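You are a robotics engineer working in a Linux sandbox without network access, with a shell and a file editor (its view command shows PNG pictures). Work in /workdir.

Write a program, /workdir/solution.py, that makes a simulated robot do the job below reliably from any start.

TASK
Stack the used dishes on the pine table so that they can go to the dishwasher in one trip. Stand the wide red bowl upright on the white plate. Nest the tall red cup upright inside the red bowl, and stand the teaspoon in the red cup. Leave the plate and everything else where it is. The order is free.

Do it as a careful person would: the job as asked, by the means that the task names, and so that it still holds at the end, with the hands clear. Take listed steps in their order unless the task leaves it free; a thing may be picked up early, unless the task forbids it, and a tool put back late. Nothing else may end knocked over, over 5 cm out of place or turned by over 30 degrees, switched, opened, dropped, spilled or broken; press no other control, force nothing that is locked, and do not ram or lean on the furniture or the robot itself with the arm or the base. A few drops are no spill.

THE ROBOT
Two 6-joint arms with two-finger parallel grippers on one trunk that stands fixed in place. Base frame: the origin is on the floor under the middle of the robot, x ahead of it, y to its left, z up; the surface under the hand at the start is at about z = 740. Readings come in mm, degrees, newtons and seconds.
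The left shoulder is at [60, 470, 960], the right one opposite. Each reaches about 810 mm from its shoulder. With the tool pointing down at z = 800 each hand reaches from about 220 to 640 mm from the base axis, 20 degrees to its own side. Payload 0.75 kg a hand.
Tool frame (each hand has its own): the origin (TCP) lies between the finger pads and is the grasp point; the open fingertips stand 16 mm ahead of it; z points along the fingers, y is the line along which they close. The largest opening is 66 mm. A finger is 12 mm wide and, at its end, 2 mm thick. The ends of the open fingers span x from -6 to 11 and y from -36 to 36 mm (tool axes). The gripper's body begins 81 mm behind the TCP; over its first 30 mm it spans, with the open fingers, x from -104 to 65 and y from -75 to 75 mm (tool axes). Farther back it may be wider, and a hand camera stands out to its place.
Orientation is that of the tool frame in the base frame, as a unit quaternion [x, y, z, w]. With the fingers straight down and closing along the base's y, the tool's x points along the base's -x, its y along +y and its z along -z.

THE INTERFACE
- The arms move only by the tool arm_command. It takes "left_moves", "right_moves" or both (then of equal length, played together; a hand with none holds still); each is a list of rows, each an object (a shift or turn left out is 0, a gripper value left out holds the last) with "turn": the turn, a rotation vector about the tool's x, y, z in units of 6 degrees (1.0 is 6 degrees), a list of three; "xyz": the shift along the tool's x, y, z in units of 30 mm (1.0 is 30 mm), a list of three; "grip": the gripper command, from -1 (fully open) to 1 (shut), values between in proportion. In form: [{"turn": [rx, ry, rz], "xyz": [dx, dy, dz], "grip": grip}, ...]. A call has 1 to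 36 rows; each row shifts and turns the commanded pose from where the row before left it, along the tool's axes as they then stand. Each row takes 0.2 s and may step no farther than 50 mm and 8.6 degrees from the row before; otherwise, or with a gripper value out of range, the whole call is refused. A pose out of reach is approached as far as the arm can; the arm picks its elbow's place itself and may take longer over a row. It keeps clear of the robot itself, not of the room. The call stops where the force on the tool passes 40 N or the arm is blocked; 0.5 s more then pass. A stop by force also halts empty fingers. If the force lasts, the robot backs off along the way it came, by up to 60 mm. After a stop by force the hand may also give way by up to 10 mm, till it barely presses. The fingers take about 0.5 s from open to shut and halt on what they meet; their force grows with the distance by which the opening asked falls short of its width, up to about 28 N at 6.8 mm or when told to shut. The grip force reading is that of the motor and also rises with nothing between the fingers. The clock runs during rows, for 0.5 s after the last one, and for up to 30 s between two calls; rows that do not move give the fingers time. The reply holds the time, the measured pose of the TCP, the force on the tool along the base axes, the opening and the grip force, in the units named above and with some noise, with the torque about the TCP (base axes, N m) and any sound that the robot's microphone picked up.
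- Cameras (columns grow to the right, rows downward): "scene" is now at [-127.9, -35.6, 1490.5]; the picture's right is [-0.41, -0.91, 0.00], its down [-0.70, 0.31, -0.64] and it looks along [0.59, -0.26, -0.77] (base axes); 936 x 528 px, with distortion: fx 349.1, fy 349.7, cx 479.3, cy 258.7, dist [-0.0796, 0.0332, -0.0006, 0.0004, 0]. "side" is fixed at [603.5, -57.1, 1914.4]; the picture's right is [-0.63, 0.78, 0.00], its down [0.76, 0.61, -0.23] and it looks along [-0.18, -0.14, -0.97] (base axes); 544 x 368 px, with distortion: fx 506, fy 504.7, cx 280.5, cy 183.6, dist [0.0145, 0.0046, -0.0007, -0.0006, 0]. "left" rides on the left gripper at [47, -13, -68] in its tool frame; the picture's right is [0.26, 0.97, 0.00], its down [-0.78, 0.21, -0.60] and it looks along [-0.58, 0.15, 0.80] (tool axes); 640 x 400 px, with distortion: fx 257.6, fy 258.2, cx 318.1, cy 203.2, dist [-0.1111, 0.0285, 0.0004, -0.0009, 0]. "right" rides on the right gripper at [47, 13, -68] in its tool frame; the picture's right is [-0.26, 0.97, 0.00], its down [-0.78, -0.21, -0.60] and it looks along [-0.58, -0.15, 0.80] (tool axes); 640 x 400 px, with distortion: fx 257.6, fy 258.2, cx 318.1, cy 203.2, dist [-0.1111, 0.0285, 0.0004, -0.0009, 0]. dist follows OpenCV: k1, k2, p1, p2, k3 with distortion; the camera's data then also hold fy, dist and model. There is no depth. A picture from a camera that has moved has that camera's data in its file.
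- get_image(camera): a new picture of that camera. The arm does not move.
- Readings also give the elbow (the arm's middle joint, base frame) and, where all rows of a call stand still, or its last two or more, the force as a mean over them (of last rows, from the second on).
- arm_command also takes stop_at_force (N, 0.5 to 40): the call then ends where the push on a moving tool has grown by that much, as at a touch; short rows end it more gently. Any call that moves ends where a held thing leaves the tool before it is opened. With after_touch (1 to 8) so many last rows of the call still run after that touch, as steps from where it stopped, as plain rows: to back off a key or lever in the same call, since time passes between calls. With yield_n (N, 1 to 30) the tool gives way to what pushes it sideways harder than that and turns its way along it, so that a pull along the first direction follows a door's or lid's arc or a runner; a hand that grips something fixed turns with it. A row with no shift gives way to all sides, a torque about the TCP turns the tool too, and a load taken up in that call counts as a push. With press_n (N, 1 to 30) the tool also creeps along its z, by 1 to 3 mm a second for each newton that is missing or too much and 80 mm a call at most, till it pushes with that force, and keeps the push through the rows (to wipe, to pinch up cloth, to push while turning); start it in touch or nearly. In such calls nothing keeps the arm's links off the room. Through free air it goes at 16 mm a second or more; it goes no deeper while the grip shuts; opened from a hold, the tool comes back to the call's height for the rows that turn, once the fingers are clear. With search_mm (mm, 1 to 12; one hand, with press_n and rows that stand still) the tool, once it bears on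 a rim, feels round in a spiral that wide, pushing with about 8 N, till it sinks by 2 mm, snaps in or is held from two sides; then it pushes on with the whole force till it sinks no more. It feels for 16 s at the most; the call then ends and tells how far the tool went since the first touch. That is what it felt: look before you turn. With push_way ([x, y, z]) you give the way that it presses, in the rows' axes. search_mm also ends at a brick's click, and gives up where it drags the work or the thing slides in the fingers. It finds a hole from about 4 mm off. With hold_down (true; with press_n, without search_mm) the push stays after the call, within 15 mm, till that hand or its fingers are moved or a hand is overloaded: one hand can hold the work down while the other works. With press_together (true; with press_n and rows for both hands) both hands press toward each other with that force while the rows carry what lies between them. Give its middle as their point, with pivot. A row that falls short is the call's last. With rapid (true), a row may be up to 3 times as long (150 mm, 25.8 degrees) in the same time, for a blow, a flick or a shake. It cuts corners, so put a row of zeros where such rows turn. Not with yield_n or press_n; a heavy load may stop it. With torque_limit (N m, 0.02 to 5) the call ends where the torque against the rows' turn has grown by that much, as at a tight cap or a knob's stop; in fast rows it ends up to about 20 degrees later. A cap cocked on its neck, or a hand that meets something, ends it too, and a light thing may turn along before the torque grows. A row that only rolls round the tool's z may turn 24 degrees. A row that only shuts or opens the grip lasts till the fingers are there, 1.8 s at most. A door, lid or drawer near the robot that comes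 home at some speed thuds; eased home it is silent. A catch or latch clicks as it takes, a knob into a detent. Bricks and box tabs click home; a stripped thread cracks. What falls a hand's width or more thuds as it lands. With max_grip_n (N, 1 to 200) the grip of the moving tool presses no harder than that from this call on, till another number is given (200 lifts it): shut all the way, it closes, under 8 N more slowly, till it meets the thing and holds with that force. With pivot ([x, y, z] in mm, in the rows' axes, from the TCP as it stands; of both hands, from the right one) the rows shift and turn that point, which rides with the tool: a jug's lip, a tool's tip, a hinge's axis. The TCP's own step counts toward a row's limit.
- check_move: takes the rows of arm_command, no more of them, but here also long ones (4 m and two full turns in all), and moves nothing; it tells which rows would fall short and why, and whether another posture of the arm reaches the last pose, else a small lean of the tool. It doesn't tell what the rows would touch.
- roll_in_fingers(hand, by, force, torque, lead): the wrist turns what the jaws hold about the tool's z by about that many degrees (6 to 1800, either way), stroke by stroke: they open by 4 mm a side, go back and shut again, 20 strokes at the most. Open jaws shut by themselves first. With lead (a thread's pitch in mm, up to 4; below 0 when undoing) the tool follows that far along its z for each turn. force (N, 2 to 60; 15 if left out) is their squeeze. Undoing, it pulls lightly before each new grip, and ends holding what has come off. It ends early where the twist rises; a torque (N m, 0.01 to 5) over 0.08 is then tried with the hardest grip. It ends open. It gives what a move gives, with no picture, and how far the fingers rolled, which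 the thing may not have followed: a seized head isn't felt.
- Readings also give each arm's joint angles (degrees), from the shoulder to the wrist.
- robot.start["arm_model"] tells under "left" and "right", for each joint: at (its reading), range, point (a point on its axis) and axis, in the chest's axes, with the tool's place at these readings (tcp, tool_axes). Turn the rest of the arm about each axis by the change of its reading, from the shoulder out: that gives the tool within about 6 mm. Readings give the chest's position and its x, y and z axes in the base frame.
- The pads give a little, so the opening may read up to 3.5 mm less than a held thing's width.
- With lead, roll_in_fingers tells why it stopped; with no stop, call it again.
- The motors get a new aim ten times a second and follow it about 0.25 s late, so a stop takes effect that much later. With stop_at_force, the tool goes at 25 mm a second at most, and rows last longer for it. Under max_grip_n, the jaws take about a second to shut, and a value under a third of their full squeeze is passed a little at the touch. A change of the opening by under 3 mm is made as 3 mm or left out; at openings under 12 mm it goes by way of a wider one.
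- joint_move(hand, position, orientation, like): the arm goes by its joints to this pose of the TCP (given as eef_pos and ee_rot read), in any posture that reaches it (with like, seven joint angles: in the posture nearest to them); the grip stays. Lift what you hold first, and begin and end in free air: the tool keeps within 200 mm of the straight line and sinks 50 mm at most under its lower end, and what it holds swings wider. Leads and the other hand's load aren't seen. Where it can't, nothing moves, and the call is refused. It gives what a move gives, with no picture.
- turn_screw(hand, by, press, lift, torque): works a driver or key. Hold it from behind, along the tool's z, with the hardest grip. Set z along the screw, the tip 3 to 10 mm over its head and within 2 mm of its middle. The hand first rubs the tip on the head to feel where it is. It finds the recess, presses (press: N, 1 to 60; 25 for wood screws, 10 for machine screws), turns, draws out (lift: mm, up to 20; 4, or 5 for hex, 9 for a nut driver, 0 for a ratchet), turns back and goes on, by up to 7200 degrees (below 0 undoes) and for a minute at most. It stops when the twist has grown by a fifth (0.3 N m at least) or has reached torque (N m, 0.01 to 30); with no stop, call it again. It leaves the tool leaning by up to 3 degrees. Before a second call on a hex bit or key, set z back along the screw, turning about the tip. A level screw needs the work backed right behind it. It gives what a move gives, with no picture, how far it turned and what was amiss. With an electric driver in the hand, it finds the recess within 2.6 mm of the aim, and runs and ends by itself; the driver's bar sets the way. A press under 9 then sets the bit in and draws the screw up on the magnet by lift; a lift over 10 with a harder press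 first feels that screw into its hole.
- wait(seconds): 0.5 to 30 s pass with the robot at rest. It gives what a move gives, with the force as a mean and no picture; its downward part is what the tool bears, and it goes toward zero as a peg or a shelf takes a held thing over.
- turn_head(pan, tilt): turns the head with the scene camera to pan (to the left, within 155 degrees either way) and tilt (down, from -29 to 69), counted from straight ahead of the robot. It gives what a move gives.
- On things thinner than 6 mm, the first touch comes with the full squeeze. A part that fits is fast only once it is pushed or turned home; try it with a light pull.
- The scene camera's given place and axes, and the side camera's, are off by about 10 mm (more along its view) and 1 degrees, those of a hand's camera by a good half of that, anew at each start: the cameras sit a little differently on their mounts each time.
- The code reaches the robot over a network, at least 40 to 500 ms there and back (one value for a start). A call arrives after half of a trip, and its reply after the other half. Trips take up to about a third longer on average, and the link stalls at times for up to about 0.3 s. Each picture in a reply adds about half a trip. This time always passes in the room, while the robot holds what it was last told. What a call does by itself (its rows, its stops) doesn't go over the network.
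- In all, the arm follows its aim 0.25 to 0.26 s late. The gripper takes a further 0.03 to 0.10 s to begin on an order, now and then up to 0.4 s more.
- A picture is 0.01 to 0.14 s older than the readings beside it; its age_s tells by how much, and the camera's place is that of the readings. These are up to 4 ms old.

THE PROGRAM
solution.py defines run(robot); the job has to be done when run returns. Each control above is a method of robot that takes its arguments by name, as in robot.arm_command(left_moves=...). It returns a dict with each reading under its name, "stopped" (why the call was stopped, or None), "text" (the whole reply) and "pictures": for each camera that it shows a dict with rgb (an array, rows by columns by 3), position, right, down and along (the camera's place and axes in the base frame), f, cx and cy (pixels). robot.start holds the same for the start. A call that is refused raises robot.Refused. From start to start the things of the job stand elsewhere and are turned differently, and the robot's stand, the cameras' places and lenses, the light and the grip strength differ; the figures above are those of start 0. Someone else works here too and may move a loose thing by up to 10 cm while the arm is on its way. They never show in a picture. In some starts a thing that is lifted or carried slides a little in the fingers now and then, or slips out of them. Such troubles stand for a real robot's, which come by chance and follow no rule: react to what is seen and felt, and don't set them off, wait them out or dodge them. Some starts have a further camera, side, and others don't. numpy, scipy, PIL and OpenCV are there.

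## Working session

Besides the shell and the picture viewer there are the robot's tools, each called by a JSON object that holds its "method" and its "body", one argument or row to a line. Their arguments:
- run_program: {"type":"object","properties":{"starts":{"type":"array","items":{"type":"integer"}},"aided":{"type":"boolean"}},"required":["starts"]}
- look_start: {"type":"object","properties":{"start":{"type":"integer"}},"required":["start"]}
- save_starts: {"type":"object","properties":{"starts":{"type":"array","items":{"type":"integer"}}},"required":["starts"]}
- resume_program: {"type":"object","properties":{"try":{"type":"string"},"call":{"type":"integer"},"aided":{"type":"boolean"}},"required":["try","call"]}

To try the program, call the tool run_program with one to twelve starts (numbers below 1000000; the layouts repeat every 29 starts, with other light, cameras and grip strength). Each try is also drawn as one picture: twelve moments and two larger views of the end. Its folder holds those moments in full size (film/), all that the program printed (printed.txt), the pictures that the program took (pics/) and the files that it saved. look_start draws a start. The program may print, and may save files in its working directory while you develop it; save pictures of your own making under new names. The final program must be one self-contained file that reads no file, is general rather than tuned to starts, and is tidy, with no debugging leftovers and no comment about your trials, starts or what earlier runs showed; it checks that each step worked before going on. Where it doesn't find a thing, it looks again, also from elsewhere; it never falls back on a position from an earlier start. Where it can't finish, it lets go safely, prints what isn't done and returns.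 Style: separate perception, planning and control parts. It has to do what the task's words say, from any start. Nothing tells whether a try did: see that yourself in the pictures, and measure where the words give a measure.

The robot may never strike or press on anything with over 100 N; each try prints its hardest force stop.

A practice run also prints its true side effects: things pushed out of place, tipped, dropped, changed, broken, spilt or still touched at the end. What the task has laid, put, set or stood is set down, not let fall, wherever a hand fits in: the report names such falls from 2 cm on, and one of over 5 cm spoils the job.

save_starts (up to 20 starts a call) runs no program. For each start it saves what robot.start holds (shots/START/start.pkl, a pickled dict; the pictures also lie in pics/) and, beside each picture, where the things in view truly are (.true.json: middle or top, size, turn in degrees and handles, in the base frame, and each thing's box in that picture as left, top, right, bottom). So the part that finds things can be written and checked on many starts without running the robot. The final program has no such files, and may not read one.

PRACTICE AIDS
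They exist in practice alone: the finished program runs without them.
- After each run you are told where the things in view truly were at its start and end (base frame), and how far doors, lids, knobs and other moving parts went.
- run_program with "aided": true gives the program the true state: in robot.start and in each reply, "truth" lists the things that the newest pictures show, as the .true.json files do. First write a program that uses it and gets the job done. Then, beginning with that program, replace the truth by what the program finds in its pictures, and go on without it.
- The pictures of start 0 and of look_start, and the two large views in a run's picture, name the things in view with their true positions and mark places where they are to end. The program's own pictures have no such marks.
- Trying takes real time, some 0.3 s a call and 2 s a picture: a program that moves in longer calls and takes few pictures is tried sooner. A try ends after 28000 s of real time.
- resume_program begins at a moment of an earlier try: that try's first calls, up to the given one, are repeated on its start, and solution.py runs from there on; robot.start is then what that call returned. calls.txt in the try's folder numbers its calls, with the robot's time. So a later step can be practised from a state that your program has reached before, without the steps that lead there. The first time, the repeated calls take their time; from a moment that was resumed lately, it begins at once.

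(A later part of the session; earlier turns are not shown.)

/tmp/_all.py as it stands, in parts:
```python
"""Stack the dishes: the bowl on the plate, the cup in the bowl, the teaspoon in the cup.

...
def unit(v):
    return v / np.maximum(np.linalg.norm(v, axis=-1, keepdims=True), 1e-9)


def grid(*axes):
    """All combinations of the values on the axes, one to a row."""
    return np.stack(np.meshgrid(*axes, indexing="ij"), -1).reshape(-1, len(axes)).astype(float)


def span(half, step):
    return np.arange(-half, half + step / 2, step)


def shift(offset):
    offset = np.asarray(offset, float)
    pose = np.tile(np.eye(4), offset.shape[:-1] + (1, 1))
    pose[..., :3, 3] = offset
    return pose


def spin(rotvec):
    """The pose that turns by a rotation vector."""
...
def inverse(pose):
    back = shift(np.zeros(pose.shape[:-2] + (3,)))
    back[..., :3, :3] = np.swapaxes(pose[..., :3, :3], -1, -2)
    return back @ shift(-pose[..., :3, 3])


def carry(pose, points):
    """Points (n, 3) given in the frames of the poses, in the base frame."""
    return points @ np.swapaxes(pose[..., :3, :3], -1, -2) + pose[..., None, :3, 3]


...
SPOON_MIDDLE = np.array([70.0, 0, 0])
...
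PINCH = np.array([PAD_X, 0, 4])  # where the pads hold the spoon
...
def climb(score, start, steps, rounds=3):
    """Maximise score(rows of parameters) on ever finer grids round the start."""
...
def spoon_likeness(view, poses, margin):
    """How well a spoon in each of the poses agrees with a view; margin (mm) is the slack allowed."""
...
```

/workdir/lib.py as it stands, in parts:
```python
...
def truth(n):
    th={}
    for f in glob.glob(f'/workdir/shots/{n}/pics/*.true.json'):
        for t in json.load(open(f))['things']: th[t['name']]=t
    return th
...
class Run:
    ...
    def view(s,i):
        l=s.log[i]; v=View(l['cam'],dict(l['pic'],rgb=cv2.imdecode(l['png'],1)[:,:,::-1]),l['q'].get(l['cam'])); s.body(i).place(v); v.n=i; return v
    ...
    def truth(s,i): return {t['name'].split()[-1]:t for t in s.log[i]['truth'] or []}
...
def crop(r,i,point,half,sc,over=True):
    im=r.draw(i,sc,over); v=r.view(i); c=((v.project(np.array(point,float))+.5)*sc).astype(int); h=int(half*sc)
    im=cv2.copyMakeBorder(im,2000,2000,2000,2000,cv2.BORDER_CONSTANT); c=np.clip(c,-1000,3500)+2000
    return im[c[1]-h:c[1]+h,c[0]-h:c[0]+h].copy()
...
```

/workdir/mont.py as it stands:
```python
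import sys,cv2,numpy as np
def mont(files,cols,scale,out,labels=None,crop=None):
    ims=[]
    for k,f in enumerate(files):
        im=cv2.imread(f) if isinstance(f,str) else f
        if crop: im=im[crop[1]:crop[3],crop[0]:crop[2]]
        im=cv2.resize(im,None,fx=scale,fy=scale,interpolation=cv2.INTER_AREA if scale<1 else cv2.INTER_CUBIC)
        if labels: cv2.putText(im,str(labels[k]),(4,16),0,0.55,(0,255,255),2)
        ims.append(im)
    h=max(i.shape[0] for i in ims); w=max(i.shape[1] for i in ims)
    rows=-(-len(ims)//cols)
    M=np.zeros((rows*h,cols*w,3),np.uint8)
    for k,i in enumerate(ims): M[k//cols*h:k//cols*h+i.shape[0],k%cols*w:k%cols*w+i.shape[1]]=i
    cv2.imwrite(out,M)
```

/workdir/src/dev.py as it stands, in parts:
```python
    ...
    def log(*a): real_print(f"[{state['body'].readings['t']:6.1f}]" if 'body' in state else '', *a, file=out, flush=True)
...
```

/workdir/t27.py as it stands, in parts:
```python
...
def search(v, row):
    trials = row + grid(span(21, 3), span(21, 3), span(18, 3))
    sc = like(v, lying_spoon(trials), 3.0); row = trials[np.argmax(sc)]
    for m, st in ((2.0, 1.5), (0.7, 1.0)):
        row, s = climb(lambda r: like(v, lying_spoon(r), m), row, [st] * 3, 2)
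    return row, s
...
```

```bash
cd /workdir; sed -n '/\[ 469.9\]/,$p' runs/032_start119/out.txt | cut -c1-330 | head -70
```

```text
[ 469.9]       l pace10 at [433.8 120.  761.8] off [ -5.    2.6 -11.4] 1.5deg F [7.8, -6.9, -8.1] w 25.9
[ 470.9]       l pace10 at [435.5 119.  770.1] off [-3.3  1.6 -3.1] 1.0deg F [9.1, -9.2, -7.4] w 25.9
[ 472.4]       l pace10 at [435.1 120.  806.3] off [-3.6  2.6 -4.9] 0.9deg F [4.4, -3.3, -9.1] w 25.9
[ 476.0]       l pace36 at [ 319.2  436.2 1087.1] off [ 2.9  1.  -3.9] 0.7deg F [9.9, -0.1, 4.3] w 25.9
[ 479.2]    left grip 66.0 -> 66.1 0.0 [ 317.5  436.4 1087.5] F [-3.2, 0.4, -2.6]
[ 479.2] survey
[ 479.2] other_views
[ 479.2]    fit ['s99', 'l100', 'r101'] L  | plate [283.9   7.5 740. ] t0.0 96/99 err[-3.1  3.5 -0. ] T0 | bowl [283.8   3.8 747.3] t0.5 213/249 err[-4.8  3.7  0.8] T0 | cup [283.6   8.8 767.8] t23.0 274/300 err[-4.   3.8  1. ] T23
[ 479.2] move_dish cup
[ 479.2] watch
[ 482.4]       l pace36 at [278.1 229.4 949.8] off [1.9 2.6 4. ] 1.0deg F [1.3, 2.4, 5.9] w 66.1
[ 482.4] take_dish cup
[ 485.9]       r pace36 at [276.3 -42.6 976.9] off [ 0.3 -2.2 16.2] 1.5deg F [1.9, 2.0, 6.3] w 65.8
[ 485.9]    fit ['s102', 'r103'] L  | plate [283.3   7.  740. ] t0.0 50/61 err[-3.7  3.   0. ] T0 | bowl [284.1   2.7 746.4] t0.6 134/141 err[-4.4  2.8 -0.1] T0 | cup [283.6   8.9 767.4] t23.4 229/239 err[-3.8  3.4  0.4] T23
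[ 487.5]    right grip 36.0 -> 35.7 0.1 [277.2 -41.7 976. ] F [1.7, 1.1, 7.4]
[ 488.4]       r pace10 at [276.2 -42.4 973.9] off [-0.6 -0.7 13.9] 1.2deg F [1.4, 3.4, 6.3] w 35.7
[ 489.4]       r pace10 at [276.3 -41.4 965.1] off [-0.5  0.2  5.1] 0.7deg F [0.9, 2.6, 7.5] w 35.7
[ 490.2]       r pace10 at [276.3 -41.6 960.5] off [-0.5  0.1  0.4] 0.2deg F [0.6, 2.1, 6.3] w 35.7
[ 492.5]       r pace10 at [274.1 -16.8 894. ] off [ 1.4 -1.5  0.8] 0.1deg F [1.1, -0.6, 5.5] w 35.7
[ 492.5]    fit ['s104', 'r105'] L  | plate [283.2   7.1 740. ] t0.0 48/57 err[-3.8  3.1  0. ] T0 | bowl [285.    0.8 747. ] t1.2 115/119 err[-3.9  1.7  0.5] T0 | cup [284.5   8.6 767.2] t23.2 144/153 err[-3.3  3.3  0.3] T23
[ 494.1]    right grip 0 -> 3.1 27.1 [272.8 -16.5 892.8] F [0.2, -0.2, 5.4]
[ 495.1]       r pace10 at [269.7 -21.  893.7] off [ -3.1  -4.6 -19.1] 2.1deg F [-2.9, -5.4, -7.5] w 3.1
[ 496.1]       r pace10 at [272.  -18.8 902.2] off [ -0.9  -2.4 -10.6] 1.5deg F [0.4, -1.1, -10.5] w 3.1
[ 497.0]       r pace10 at [272.7 -17.1 910.3] off [-0.2 -0.6 -2.5] 0.5deg F [-0.5, -0.7, -9.9] w 3.1
[ 497.0] seat_dish cup
[ 497.0]    fit ['s106', 'l107', 'r108'] L  | plate [283.4   7.3 740.1] t0.0 68/84 err[-3.6  3.3  0.1] T0 | bowl [280.8  -4.4 746.3] t0.7 201/234 err[-3.7  2.8 -0.2] T0 | cup [282.2   6.6 783.5] t23.1 208/216 err[-3.   3.8 -0.4] T23
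[ 497.0] carry_dish
[ 502.8]       r pace20 at [ 248.1   -7.1 1003.8] off [ 1.1  1.8 18.7] 2.3deg F [4.5, 9.4, 5.2] w 2.1
[ 502.8]    fit ['s109', 'l110', 'r111'] L  | plate [284.    7.1 740. ] t0.0 74/84 err[-3.   3.1 -0. ] T0 | bowl [280.8  -3.9 746.3] t0.3 261/293 err[-3.4  3.1 -0.2] T0 | cup [285.   -6.1 878.1] t2.3 169/188 err[-3.6  4.3  1. ] T3
[ 504.9]       r pace10 at [ 247.4   -6.3 1006.5] off [0.6 3.4 1.9] 0.3deg F [7.8, 20.5, 2.1] w 2.1
[ 507.4]       r pace10 at [247.6  -6.5 942. ] off [ 0.7  3.2 22. ] 2.5deg F [2.3, 5.7, 6.1] w 2.1
[ 508.4]       r pace10 at [247.8  -8.1 925.9] off [1.  1.5 5.9] 1.0deg F [0.9, 4.5, 6.5] w 2.1
[ 509.2]       r pace10 at [247.5  -9.  920.5] off [0.6 0.6 0.5] 0.4deg F [0.7, -1.0, 3.2] w 2.1
[ 509.2]    fit ['s112', 'l113', 'r114'] L  | plate [283.5   7.4 740. ] t0.0 69/79 err[-3.5  3.4  0. ] T0 | bowl [281.2  -4.1 746.6] t0.9 172/214 err[-3.4  3.2  0.1] T0 | cup [282.4  -2.6 795.3] t1.1 175/183 err[-3.9  3.8  0.3] T1
[ 511.2]       r pace10 at [247.9  -9.2 903.2] off [-0.5  0.7  0.7] 0.2deg F [0.2, 3.9, 6.6] w 2.1
[ 511.2]    fit ['s115', 'l116', 'r117'] L  | plate [283.5   7.3 740. ] t0.0 69/76 err[-3.5  3.3  0. ] T0 | bowl [281.   -4.4 746.6] t0.7 150/193 err[-3.3  3.   0.1] T0 | cup [281.3  -3.2 777.1] t0.2 192/216 err[-4.   3.6 -0.9] T0
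[ 513.1]       r pace4 at [248.9  -9.  897. ] off [1.  0.2 0.9] 0.1deg F [1.1, 4.5, 6.4] w 2.1
[ 513.1] release_dish
[ 514.1]    right grip 36.0 -> 36.0 0.1 [248.4  -9.3 896.5] F [1.6, 2.2, 5.3]
[ 515.1]       r pace10 at [246.8 -13.  896.7] off [ -1.6  -3.7 -11.8] 1.2deg F [-5.9, -12.7, -4.7] w 36.0
[ 516.2]       r pace10 at [247.3 -11.  901.7] off [-1.2 -1.6 -6.8] 1.1deg F [-4.4, -5.2, -3.5] w 36.0
[ 517.0]       r pace10 at [247.8 -10.6 902.2] off [-0.7 -1.3 -6.3] 1.0deg F [-1.6, -2.2, -5.9] w 36.0
[ 519.1]       r pace10 at [247.9  -9.5 958.6] off [ 2.   0.3 -9.9] 1.1deg F [-0.4, -0.7, -10.2] w 36.0
[ 519.9]       r pace10 at [246.4  -9.3 967.2] off [ 0.5  0.5 -1.3] 0.2deg F [3.2, 4.7, -5.8] w 36.0
[ 519.9] give_up
[ 519.9] withdraw
[ 522.2]       l pace36 at [ 315.2  434.  1083.8] off [-1.1 -1.4 -7.2] 1.3deg F [1.8, -0.6, -7.4] w 66.1
[ 525.9]       r pace36 at [ 320.4 -427.5 1096.1] off [ 3.2 -1.9  0.9] 0.7deg F [13.7, -0.4, 5.8] w 36.0
[ 526.9]    right grip 66.0 -> 66.1 0.1 [ 318.6 -428.7 1096.5] F [13.0, -1.6, 7.7]
[ 526.9] PRINT Not done: nesting the cup upright in the bowl; standing the spoon in the cup.
[ 526.9] real time 920 pictures 118
```

View /workdir/runs/032_start119/film.png

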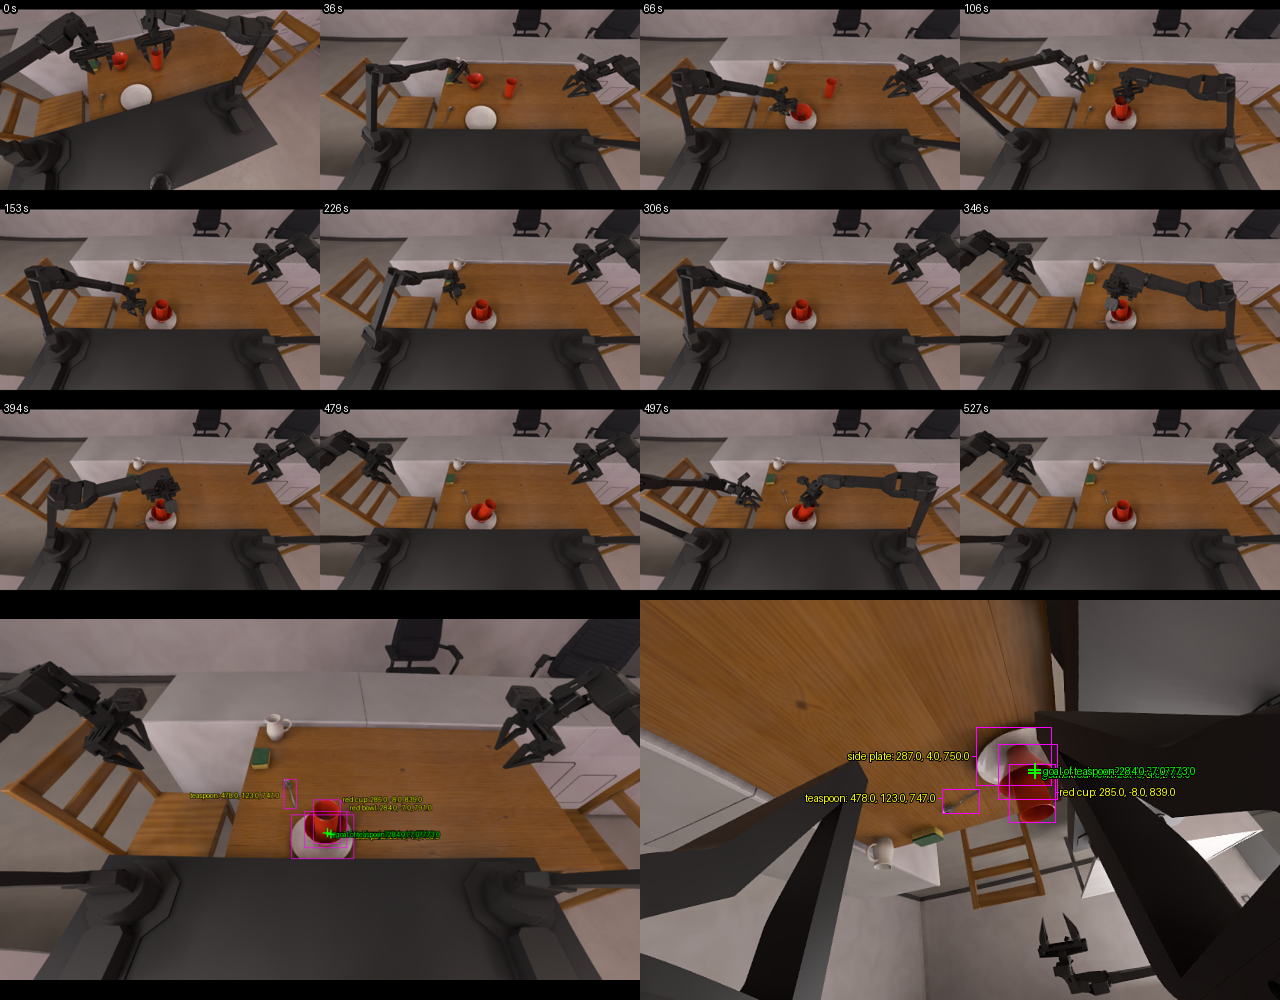

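```bash
cd /workdir; cat > t41.py <<'E'
from lib import *
ims=[];lab=[]
for run,idx in (('032_start119',[55,56,57]),('032_start119',[63,64,65]),('032_start122',[58,59,60])):
    r=Run(run)
    for i in idx:
        p=carry(r.log[i]['spoon'],SPOON_MIDDLE[None])[0]
        half=45 if r.log[i]['cam']=='scene' else 180
        ims.append(cv2.resize(crop(r,i,p,half,4 if half<100 else 1.2),(420,420))); lab.append(f'{run} {i}')
mont(ims,3,1,'v/a.png',lab)
E
python3 t41.py; sed -n '/\[ 175.8\]/,/\[ 187.3\]/p' runs/032_start119/out.txt | cut -c1-200
```

```text
[ 175.8]       r pace36 at [ 229.5  137.  1011. ] off [ 0.3 -3.8  7.9] 0.6deg F [-3.2, -21.1, -2.1] w 39.5
[ 175.8]    held ['s55', 'l56', 'r57'] 0.75 [290.2 202.6 922. ] yaw 41 z 867 err[-7.8  2.6  7. ] T(30.0, 51, [855.0, 975.0]) change [0.  4.6 7. ] hold [69.   1.2 15.6]
[ 178.2]       r pace10 at [238.4 134.2 999.7] off [ -2.3   2.2 -11.4] 1.6deg F [4.6, 23.7, 1.3] w 39.5
[ 179.0]       r pace10 at [ 240.9  132.7 1008.5] off [ 0.2  0.7 -2.7] 0.5deg F [4.0, 24.0, 0.9] w 39.5
[ 181.2]       r pace10 at [259.9 179.  987.8] off [-1.4 -2.3 25.1] 1.9deg F [-8.5, -27.7, -2.6] w 39.5
[ 182.5]       r pace10 at [260.8 182.9 981.2] off [-0.4  1.6 18.4] 1.9deg F [-6.9, -26.7, 5.5] w 39.2
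[ 183.5]       r pace10 at [258.8 183.2 972.4] off [-2.5  1.9  9.6] 0.9deg F [-6.7, -16.0, 10.3] w 39.5
[ 184.6]       r pace10 at [258.6 183.1 967.7] off [-2.6  1.9  5. ] 0.6deg F [-3.3, -1.7, 15.7] w 39.5
[ 185.4]       r pace10 at [257.7 182.4 961.8] off [-3.6  1.1 -0.9] 0.5deg F [-6.4, -7.0, 13.8] w 39.9
[ 186.4]    right grip 0 -> 0.0 20.5 [255.5 183.6 961.6] F [-5.3, -1.0, 14.3]
[ 187.3]    right grip 0 -> 0.0 20.7 [255.5 183.6 961.6] F [-6.1, -1.5, 15.5]
```

View /workdir/v/a.png

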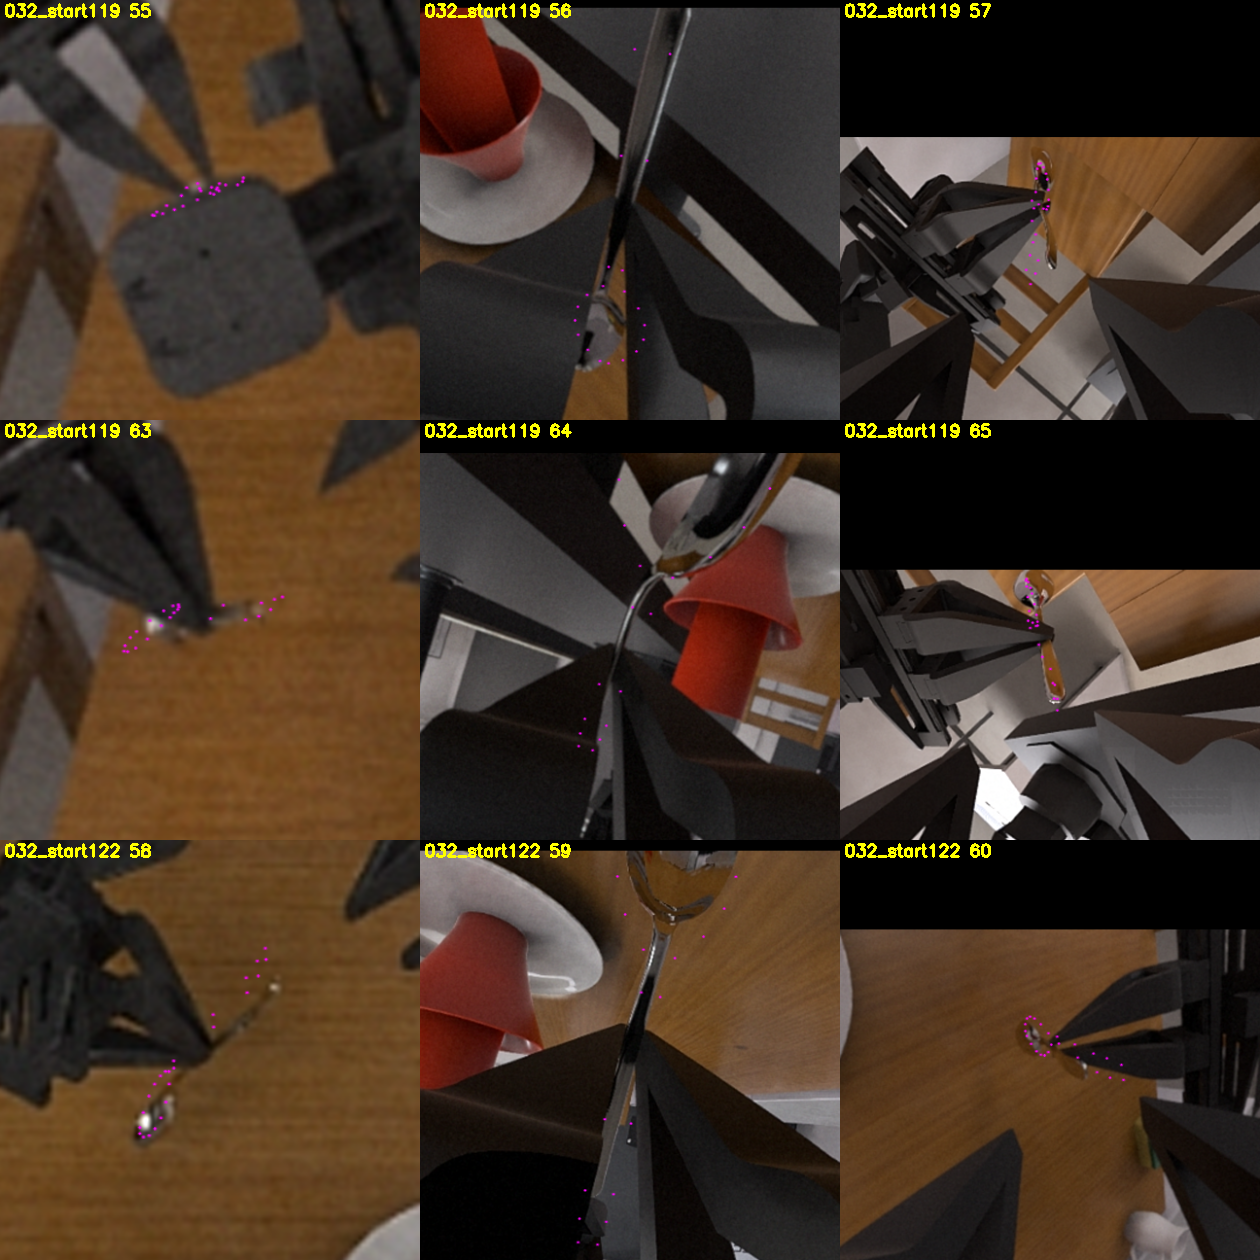

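```bash
cd /workdir; cat > t42.py <<'E'
from lib import *
import re
def new(views, tool, grip, pen, trials):
    along = inverse(grip)[:3, 0]
    across = unit(np.cross(along, Y))
    def held(rows):
        return shift(PINCH) @ spin(rows[:, :2] @ [Y, across]) @ shift(rows[:, 2:] @ [along, across, Y] - PINCH) @ inverse(grip)
    def score(margin):
        return lambda rows: sum(spoon_likeness(view, tool @ held(rows), margin) for view in views) - np.abs(rows) @ pen
    s = score(3.0)(trials)
    row, value = max((climb(score(1.5), trials[k], [1, 1, 2, 1.5, 1], 2) for k in np.argsort(-s)[:3]), key=lambda f: f[1])
    return inverse(held(row[None])[0]), value, row
T = grid(span(24, 3), span(6, 3), span(15, 5), span(12, 3), [0])
cases = []
for d in sorted(glob.glob('runs/028_*') + glob.glob('runs/032_*'))[int(sys.argv[1])::2]:
    r = Run(os.path.basename(d)); off = np.zeros(3)
    for line in open(d + '/out.txt'):
        m = re.search(r"   (spoon|held) (\[.*?\]) (\S+) .*err\[(.*?)\]", line)
        if not m: continue
        idx = [int(x[1:]) for x in eval(m.group(2))]; err = np.array(m.group(4).split(), float)
        if m.group(1) == 'spoon':
            if len(idx) == 3 and np.abs(err).max() < 12: off = err
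            continue
        views = [r.view(i) for i in idx]; l = r.log[idx[0]]; t = r.truth(idx[0]).get('teaspoon')
        t0 = time.time(); g, v, row = new(views, l['tool'], l['grip'], [0.004, 0.015, 0.005, 0.005, 0.015], T)
        c = carry(l['tool'] @ inverse(g), np.array([[70, 0, 7.]]))[0]
        e = c - t['centre'] - off
        print(os.path.basename(d), idx, f'hold {carry(l["grip"], PINCH[None])[0,0]:.0f} old {m.group(3)} {np.linalg.norm(err - off):4.1f} new {v:.2f} {np.linalg.norm(e):4.1f}', e, row, f'{time.time() - t0:.1f}s', flush=True)
E
python3 t42.py 0 > /tmp/a0 2>&1 & python3 t42.py 1 > /tmp/a1 2>&1; wait; sort /tmp/a0 /tmp/a1 | cut -c1-150
```

```text
028_start100 [75, 76, 77] hold 76 old 1.20  1.5 new 1.20  1.5 [-0.5  1.4 -0.3] [-1.  -1.  -6.  -0.8 -0.5] 0.5s
028_start100 [78, 79, 80] hold 22 old 1.65  2.8 new 1.65  2.6 [-0.   2.4 -0.9] [ 1.5 -0.5  0.   2.2  0.5] 0.5s
028_start100 [81, 82] hold 23 old 0.56  2.4 new 0.52  2.6 [ 0.8  2.4 -0.7] [ 1.  -0.5  3.   0.8  0. ] 0.3s
028_start100 [84, 85] hold 23 old 0.69  3.1 new 0.62  4.3 [3.1 2.9 0.2] [ 0.5  0.5  2.   2.2 -1.5] 0.3s
028_start102 [53, 54, 55] hold 76 old 0.95  5.8 new 0.93  5.8 [-1.6 -2.4  5. ] [0.5 1.  0.  0.  0. ] 0.5s
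028_start102 [56, 57, 58] hold 21 old 1.39  6.4 new 1.30  5.1 [-0.9 -3.   4.1] [ 2.5  2.   0.   2.2 -1. ] 0.5s
028_start102 [59, 60] hold 22 old 0.55  5.3 new 0.48  4.3 [ 3.  -3.  -0.9] [ 5.5 -4.   3.  -0.8  0. ] 0.3s
028_start104 [54, 55, 56] hold 76 old 0.83  2.8 new 0.82  2.7 [-2.6  0.4  0.6] [-1.  -0.5 -1.   1.5  0.5] 0.5s
028_start104 [57, 58, 59] hold 22 old 1.05  4.1 new 1.05  3.9 [-0.5 -1.1  3.7] [-1.  -3.  -4.   0.   1.5] 0.5s
028_start104 [60, 61] hold 27 old 0.53  2.7 new 0.49  4.2 [ 4.1 -0.5  0.6] [ 1.  -0.5  4.   2.2 -3. ] 0.3s
028_start105 [55, 56, 57] hold 76 old 1.01  5.1 new 1.04  5.1 [-3.2 -2.   3.4] [ 2.5 -2.   2.  -0.8  1. ] 0.5s
028_start105 [58, 59, 60] hold 21 old 1.16  3.4 new 1.20  3.3 [-2.2 -2.4  0.8] [ 0.5 -1.   1.   2.2 -1. ] 0.5s
028_start105 [61, 62] hold 19 old 0.57  3.2 new 0.56  3.0 [-2.9 -0.2 -0.8] [ 6.5 -2.  -1.  -0.8  0. ] 0.3s
028_start105 [64, 65] hold 19 old 0.52  3.1 new 0.54  2.6 [-1.9 -0.7  1.6] [ 6.  -2.  -3.  -1.5  0. ] 0.3s
028_start107 [50, 51, 52] hold 76 old 0.80  1.0 new 0.79  3.6 [-2.3  1.8  2. ] [ 1.5  0.  -2.  -3.8 -0.5] 0.5s
028_start107 [53, 54, 55] hold 21 old 0.91  2.7 new 0.90  2.7 [-0.5  2.6  0.4] [ 0.  -1.   2.   1.5 -0.5] 0.5s
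028_start107 [56, 57] hold 19 old 0.57  8.2 new 0.55  8.3 [1.8 1.8 7.9] [ 0.   1.5 -9.  -0.8  1. ] 0.3s
028_start109 [54, 55, 56] hold 76 old 0.85  2.5 new 0.82  3.3 [-0.5 -2.2  2.5] [0.  2.5 3.  2.2 0.5] 0.5s
028_start109 [57, 58, 59] hold 20 old 0.97  0.8 new 0.98  1.2 [-0.  -0.1  1.2] [-2.5  1.  -1.  -3.8 -2. ] 0.4s
028_start109 [60, 61] hold 21 old 0.52  1.5 new 0.50  2.1 [ 0.2 -0.5 -2. ] [ 0.   0.   3.  -0.8  1.5] 0.3s
028_start109 [63, 64] hold 21 old 0.41  1.5 new 0.42  2.4 [-1.2 -1.  -1.9] [0.5 0.  3.  0.8 2.5] 0.3s
028_start13 [100, 101, 102] hold 76 old 0.92  2.3 new 0.92  3.2 [0.2 2.8 1.5] [ 0.   0.5 -1.   0.8 -0.5] 0.5s
028_start13 [103, 104, 105] hold 20 old 0.78  2.9 new 0.79  2.5 [ 0.3  2.4 -0. ] [-2.  -0.5  0.  -1.5  1.5] 0.4s
028_start13 [106, 108] hold 20 old 0.32  3.5 new 0.34  2.7 [ 0.   1.4 -2.3] [-0.5 -2.5  3.   0.   0. ] 0.3s
028_start13 [109, 111] hold 20 old 0.41  2.1 new 0.39  2.6 [0.9 2.4 0.1] [-0.5 -1.5  0.   0.  -2.5] 0.3s
028_start13 [61, 62, 63] hold 76 old 0.73  4.1 new 0.71  4.9 [-1.1  2.3 -4.2] [-4.  -7.   2.   0.8  0. ] 0.5s
028_start13 [64, 65, 66] hold 76 old 0.58  6.2 new 0.54  4.0 [-1.9  3.5 -0.7] [-5.5 -4.5  0.   3.8  1. ] 0.5s
028_start13 [67, 68, 69] hold 76 old 0.50  6.0 new 0.47 13.5 [ 3.1 -4.4 12.3] [ -1.5   4.  -15.    2.2  -0.5] 0.5s
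028_start13 [67, 68, 69] hold 76 old 0.58  2.3 new 0.47 13.5 [ 3.1 -4.4 12.3] [ -1.5   4.  -15.    2.2  -0.5] 0.5s
028_start13 [70, 71, 72] hold 20 old 0.93  2.2 new 0.92  2.8 [ 1.3  2.4 -0.3] [ 0.   0.   1.   1.5 -1. ] 0.5s
028_start13 [73, 74, 75] hold 20 old 0.93  6.2 new 0.90  5.8 [ 4.2  4.  -0.1] [-3.  7.  3.  0.  0.] 0.5s
028_start13 [76, 77] hold 20 old 0.57  5.9 new 0.56  5.9 [ 4.7  2.7 -2.3] [-2.5  6.   4.  -0.8  0. ] 0.3s
028_start13 [79, 80, 81] hold 20 old 0.77  6.2 new 0.73  7.3 [ 5.4  4.7 -1. ] [-1.5  7.   4.   1.5 -1. ] 0.5s
028_start13 [82, 83] hold 20 old 0.53  5.8 new 0.51  5.3 [ 3.6  3.8 -1. ] [-2.5  5.5  5.  -0.8  0.5] 0.3s
028_start13 [85, 86, 87] hold 20 old 0.77  6.5 new 0.78  6.6 [ 4.6  4.4 -1.5] [-3.   6.   5.  -0.8  0. ] 0.5s
028_start13 [88, 89, 90] hold 20 old 0.21  9.9 new 0.20  9.8 [ 9.1 -1.7  3.4] [ 0.   0.   0.   0.8 -2.5] 0.5s
028_start26 [53, 54, 55] hold 76 old 0.70  9.7 new 0.76  5.2 [ 2.3 -2.   4.2] [ 0.5 -8.   1.  -3.   0. ] 0.5s
028_start26 [53, 54, 55] hold 76 old 0.73  3.1 new 0.76  5.2 [ 2.3 -2.   4.2] [ 0.5 -8.   1.  -3.   0. ] 0.5s
028_start26 [56, 57, 58] hold 22 old 0.97  4.4 new 0.99  4.0 [-0.9  2.   3.4] [-0.5 -2.   8.  -4.5  0.5] 0.5s
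028_start26 [59, 60] hold 14 old 0.59  2.3 new 0.56  1.1 [ 0.6 -0.8  0.3] [ 0.5  1.5  1.  -0.8 -2. ] 0.3s
028_start26 [62, 63] hold 14 old 0.69  1.8 new 0.68  1.2 [ 0.9 -0.8  0.2] [ 0.5  1.   1.  -1.5 -1. ] 0.3s
028_start61 [50, 51, 52] hold 76 old 1.00  2.0 new 0.99  1.2 [-0.4  0.5  1.1] [-0.5  0.   3.   1.5  0. ] 0.5s
028_start61 [53, 54, 55] hold 23 old 1.16  1.7 new 1.12  2.3 [ 0.1 -1.7  1.5] [ 0.  -2.   0.   0.   0.5] 0.5s
028_start61 [56, 57] hold 23 old 0.44  3.1 new 0.45  3.2 [ 2.1  0.8 -2.3] [-1.5 -1.   5.   0.   0. ] 0.3s
028_start7 [50, 51, 52] hold 76 old 0.93  4.1 new 0.89  4.1 [-2.6 -1.3  2.9] [-2.  -0.5 -3.   0.   1. ] 0.5s
028_start7 [53, 54, 55] hold 22 old 0.95  3.0 new 0.93  3.0 [-2.3 -0.2  1.9] [-0.5 -2.   3.  -0.8 -1. ] 0.5s
028_start7 [56, 57] hold 19 old 0.47  6.9 new 0.49  6.7 [-0.9  1.9  6.3] [ 2.  3. -3.  0.  0.] 0.3s
028_start71 [56, 57, 58] hold 76 old 0.59  9.3 new 0.68  7.5 [-6.5  3.2  2.1] [ 3.   4.5 -4.   1.5  1.5] 0.5s
028_start71 [56, 57, 58] hold 76 old 0.63  4.6 new 0.68  7.5 [-6.5  3.2  2.1] [ 3.   4.5 -4.   1.5  1.5] 0.5s
028_start74 [50, 51, 52] hold 76 old 0.92  3.0 new 0.93  5.7 [1.6 1.2 5.4] [ 1.5  0.   2.   0.  -1.5] 0.5s
028_start74 [53, 54, 55] hold 19 old 1.05  3.7 new 1.06  5.0 [1.5 2.1 4.3] [ 1.5 -0.5 -3.   2.2  0. ] 0.5s
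028_start74 [56, 57] hold 20 old 0.50  2.7 new 0.49  3.7 [1.2 3.1 1.5] [ 1.5 -0.5  0.   3.   0. ] 0.3s
032_start114 [50, 51, 52] hold 64 old 0.93  2.2 new 0.92  2.2 [ 0.  -0.6  2.1] [ 0.   0.   0.   0.8 -1. ] 0.5s
032_start114 [53, 54, 55] hold 22 old 0.99  1.0 new 0.95  1.6 [ 0.4 -0.9  1.2] [ 2.  -1.5  0.   0.8  0.5] 0.5s
032_start114 [56, 57] hold 21 old 0.40  7.0 new 0.43  4.7 [-0.8  3.6 -3. ] [-1.  3.  6.  0.  2.] 0.3s
032_start115 [50, 51, 52] hold 64 old 0.84  4.7 new 0.83  4.7 [-2.8 -2.7  2.7] [-1.5  3.5  0.  -1.5  2. ] 0.5s
032_start115 [53, 54, 55] hold 21 old 1.06  1.6 new 1.05  2.5 [-0.9 -1.9  1.3] [ 1.   0.   2.  -3.   0.5] 0.5s
032_start115 [56, 57] hold 18 old 0.39  1.7 new 0.38  1.2 [0.4 0.9 0.5] [1. 2. 3. 0. 0.] 0.3s
032_start117 [50, 51, 52] hold 64 old 0.73  1.8 new 0.75  1.6 [ 0.9 -1.1  0.7] [1.  0.  4.  0.8 0.5] 0.5s
032_start117 [53, 54, 55] hold 20 old 0.87  2.3 new 0.87  1.3 [-0.3 -0.4 -1.3] [-2.  0.  0.  0. -1.] 0.5s
032_start117 [56, 57] hold 19 old 0.39  2.0 new 0.40  2.9 [ 1.8  0.  -2.2] [-2.  -1.5  0.  -0.8  0. ] 0.3s
032_start117 [59, 60] hold 19 old 0.46  0.8 new 0.46  1.2 [ 0.9 -0.9 -0.2] [-1.5 -1.5 -4.  -1.5 -0.5] 0.3s
032_start118 [57, 58, 59] hold 64 old 0.82  3.0 new 0.83  3.0 [ 0.5 -2.   2.2] [-0.5  0.  -1.   1.5  1. ] 0.5s
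032_start118 [60, 61, 62] hold 22 old 0.99  4.5 new 1.00  3.5 [-0.4 -2.7  2.2] [-1.  -2.   1.  -0.8  0. ] 0.5s
032_start118 [63, 64] hold 22 old 0.35  3.1 new 0.35  2.6 [ 0.7 -2.5  0.5] [ 1.   0.   4.  -1.5 -0.5] 0.3s
032_start119 [55, 56, 57] hold 64 old 0.75  7.8 new 0.79  3.4 [1.8 2.  2. ] [ 3.5  1.5  2.   1.5 -1. ] 0.5s
032_start119 [63, 64, 65] hold 64 old 0.50  3.4 new 0.49  7.8 [-4.1 -3.8  5.4] [ 8.5  0.  -3.   0.   0.5] 0.5s
032_start119 [96, 97, 98] hold 64 old 0.39 25.5 new 0.45 33.5 [-11.9 -13.5  28.3] [ -3.    0.   -7.  -10.5   3. ] 0.5s
032_start120 [50, 51, 52] hold 64 old 1.04  0.6 new 1.01  1.1 [0.1 1.  0.5] [-1.   0.   0.  -0.8 -0.5] 0.5s
032_start120 [53, 54, 55] hold 21 old 0.95  0.7 new 0.94  0.7 [ 0.6 -0.3 -0.3] [ 1.  -1.   0.   0.8 -0.5] 0.5s
032_start120 [56, 57] hold 21 old 0.63  2.4 new 0.55  3.3 [ 2.6  2.  -0.9] [ 1.  -2.5  2.   0.8 -1. ] 0.3s
032_start121 [50, 51, 52] hold 64 old 0.89  0.8 new 0.89  2.7 [ 0.1  0.8 -2.6] [-0.5  0.5  6.   3.8  1. ] 0.5s
032_start121 [53, 54, 55] hold 21 old 1.08  0.4 new 1.05  0.5 [-0.4 -0.  -0.2] [ 0.5 -2.  -1.   0.   0. ] 0.5s
032_start121 [56, 57] hold 22 old 0.54  0.9 new 0.53  2.5 [2.4 0.8 0.1] [ 2.5  0.   0.   2.2 -2. ] 0.3s
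032_start122 [58, 59, 60] hold 64 old 0.47 13.6 new 0.53  3.7 [ 2.1 -3.   0.2] [-7.  -0.5  2.  12.8  1. ] 0.5s
032_start122 [66, 67, 68] hold 64 old 0.75  3.8 new 0.71  5.7 [-3.3 -3.8  2.7] [0.  0.5 0.  0.8 0. ] 0.5s
032_start122 [69, 70, 71] hold 23 old 0.73  3.9 new 0.76  3.9 [-2.4 -2.8  1.4] [-1.   1.5  2.  -2.2  0. ] 0.5s
032_start122 [72, 73] hold 21 old 0.35  6.2 new 0.37  3.3 [ 2.1 -1.3  2.1] [ 4.5 -1.   1.   1.5  0. ] 0.3s
032_start123 [50, 51, 52] hold 64 old 0.87  4.5 new 0.86  4.6 [-2.5 -3.6  1.5] [-1.5 -2.5 -8.  -3.   0.5] 0.5s
032_start123 [53, 54, 55] hold 22 old 1.03  1.7 new 1.06  1.7 [-0.4 -1.   1.3] [-3. -1.  5. -3. -1.] 0.5s
032_start123 [56, 57] hold 17 old 0.46  2.6 new 0.46  5.3 [1.3 0.9 5.1] [-2.  1. -3. -3.  0.] 0.3s
032_start124 [50, 51, 52] hold 64 old 0.91  1.5 new 0.91  2.9 [ 0.5 -2.2  1.7] [0.  0.  0.  1.5 0.5] 0.5s
032_start124 [53, 54, 55] hold 21 old 0.86  2.2 new 0.84  2.4 [ 1.3 -1.8  0.7] [ 1.   1.   0.  -0.8  0. ] 0.5s
032_start124 [56, 57] hold 21 old 0.30  1.9 new 0.29  4.3 [ 3.4 -0.1 -2.7] [1.5 1.5 5.  0.  0.5] 0.3s
032_start125 [55, 56, 57] hold 64 old 0.69  2.5 new 0.71  7.8 [-1.1 -5.2  5.7] [-3.  -2.  -8.   0.  -0.5] 0.5s
032_start125 [58, 59, 60] hold 21 old 0.81  5.2 new 0.81  5.2 [-0.6 -3.1  4.1] [-1.5 -1.  -3.   0.8 -0.5] 0.5s
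032_start125 [61, 62] hold 24 old 0.41  6.7 new 0.40  6.3 [ 1.2 -2.7  5.5] [ 0.   3.  -1.  -2.2  0. ] 0.3s
032_start125 [64, 65] hold 24 old 0.43  6.7 new 0.43  6.9 [ 1.2 -3.   6.1] [ 2.  3. -2.  0.  0.] 0.3s
032_start126 [50, 51, 52] hold 64 old 0.85  3.4 new 0.88  2.9 [-0.3  0.3  2.9] [ 2.5 -0.5  2.   0.  -0.5] 0.5s
032_start126 [53, 54, 55] hold 21 old 0.69  1.8 new 0.65  1.7 [ 0.5 -1.   1.3] [-3.5  0.   2.  -3.8  0. ] 0.5s
032_start126 [56, 57] hold 19 old 0.49  1.9 new 0.47  2.1 [-2.1  0.2  0.3] [1.  0.5 2.  0.8 0.5] 0.3s
032_start126 [59, 60] hold 19 old 0.44  1.0 new 0.44  1.6 [-1.2  0.7  0.8] [-0.5  0.5  0.   0.   0. ] 0.3s
```

```bash
cd /workdir; grep "spoon \[" runs/023_start108/out.txt | cut -c1-170 | head -20; cat > t41.py <<'E'
from lib import *
ims=[];lab=[]
for run,idx in (('032_start119',[76,77,78,83,84,85]),):
    r=Run(run)
    for i in idx:
        p=r.truth(76)['teaspoon']['centre']
        half=50 if r.log[i]['cam']=='scene' else 70 if i<84 else 190
        ims.append(cv2.resize(crop(r,i,p,half,4 if half<100 else 1.2,False),(420,420))); lab.append(f'{run} {i}')
mont(ims,3,1,'v/a.png',lab)
E
python3 t41.py
```

```text
[ 141.8]    spoon ['s45', 'l46', 'r47'] 1.01 [375.2 193.4 747. ] yaw 109 z 742
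[ 153.2]    spoon ['l48'] 0.36 [381.2 180.4 747. ] yaw 109 z 742
[ 153.2]    spoon ['l48'] 0.23 [374.  199.7 747. ] yaw -76 z 742
[ 157.0]    spoon ['l49'] 0.23 [383.  178.2 747. ] yaw 109 z 742
[ 178.5]    spoon ['s50', 'l51', 'r52'] 0.89 [367.4 195.9 747. ] yaw 109 z 742
[ 189.9]    spoon ['l53'] 0.33 [368.7 199.4 747. ] yaw 109 z 742
[ 189.9]    spoon ['l53'] 0.29 [362.7 211.4 747. ] yaw -78 z 742
[ 193.6]    spoon ['l54'] 0.25 [366.7 206.1 747. ] yaw 108 z 742
[ 234.9]    spoon ['s55', 'l56', 'r57'] 0.46 [778.8 219.5 747. ] yaw 2 z 742
[ 265.0]    spoon ['s55', 'l56', 'r57', 'l62'] 0.53 [875.3 172.5 747. ] yaw 152 z 742
[ 275.1]    spoon ['s55', 'l56', 'r57', 'l62', 'r63'] 0.62 [683.5 212.5 747. ] yaw -100 z 742
[ 275.1]    spoon ['s64', 'l65', 'r66'] 0.50 [ 238.6 -244.1  747. ] yaw -105 z 742
[ 310.8]    spoon ['s64', 'l65', 'r66', 'l71'] 0.54 [875.6 171.5 747. ] yaw 152 z 742
[ 320.6]    spoon ['s64', 'l65', 'r66', 'l71', 'r72'] 0.55 [875.6 171.5 747. ] yaw 152 z 742
[ 328.7]    spoon ['s64', 'l65', 'r66', 'l71', 'r72', 'l73'] 0.57 [739.3 212.  747. ] yaw -152 z 742
[ 338.7]    spoon ['s64', 'l65', 'r66', 'l71', 'r72', 'l73', 'r74'] 0.68 [876.6 172.5 747. ] yaw 150 z 742
[ 338.7]    spoon ['s75', 'l76', 'r77'] 0.46 [ 239.2 -262.4  747. ] yaw -107 z 742
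[ 378.1]    spoon ['s75', 'l76', 'r77', 'l82'] 0.49 [896.2 206.5 747. ] yaw -172 z 742
[ 387.7]    spoon ['s75', 'l76', 'r77', 'l82', 'r83'] 0.53 [793.  214.5 747. ] yaw -5 z 742
[ 395.5]    spoon ['s75', 'l76', 'r77', 'l82', 'r83', 'l84'] 0.60 [787.8 214.3 747. ] yaw -5 z 742
```

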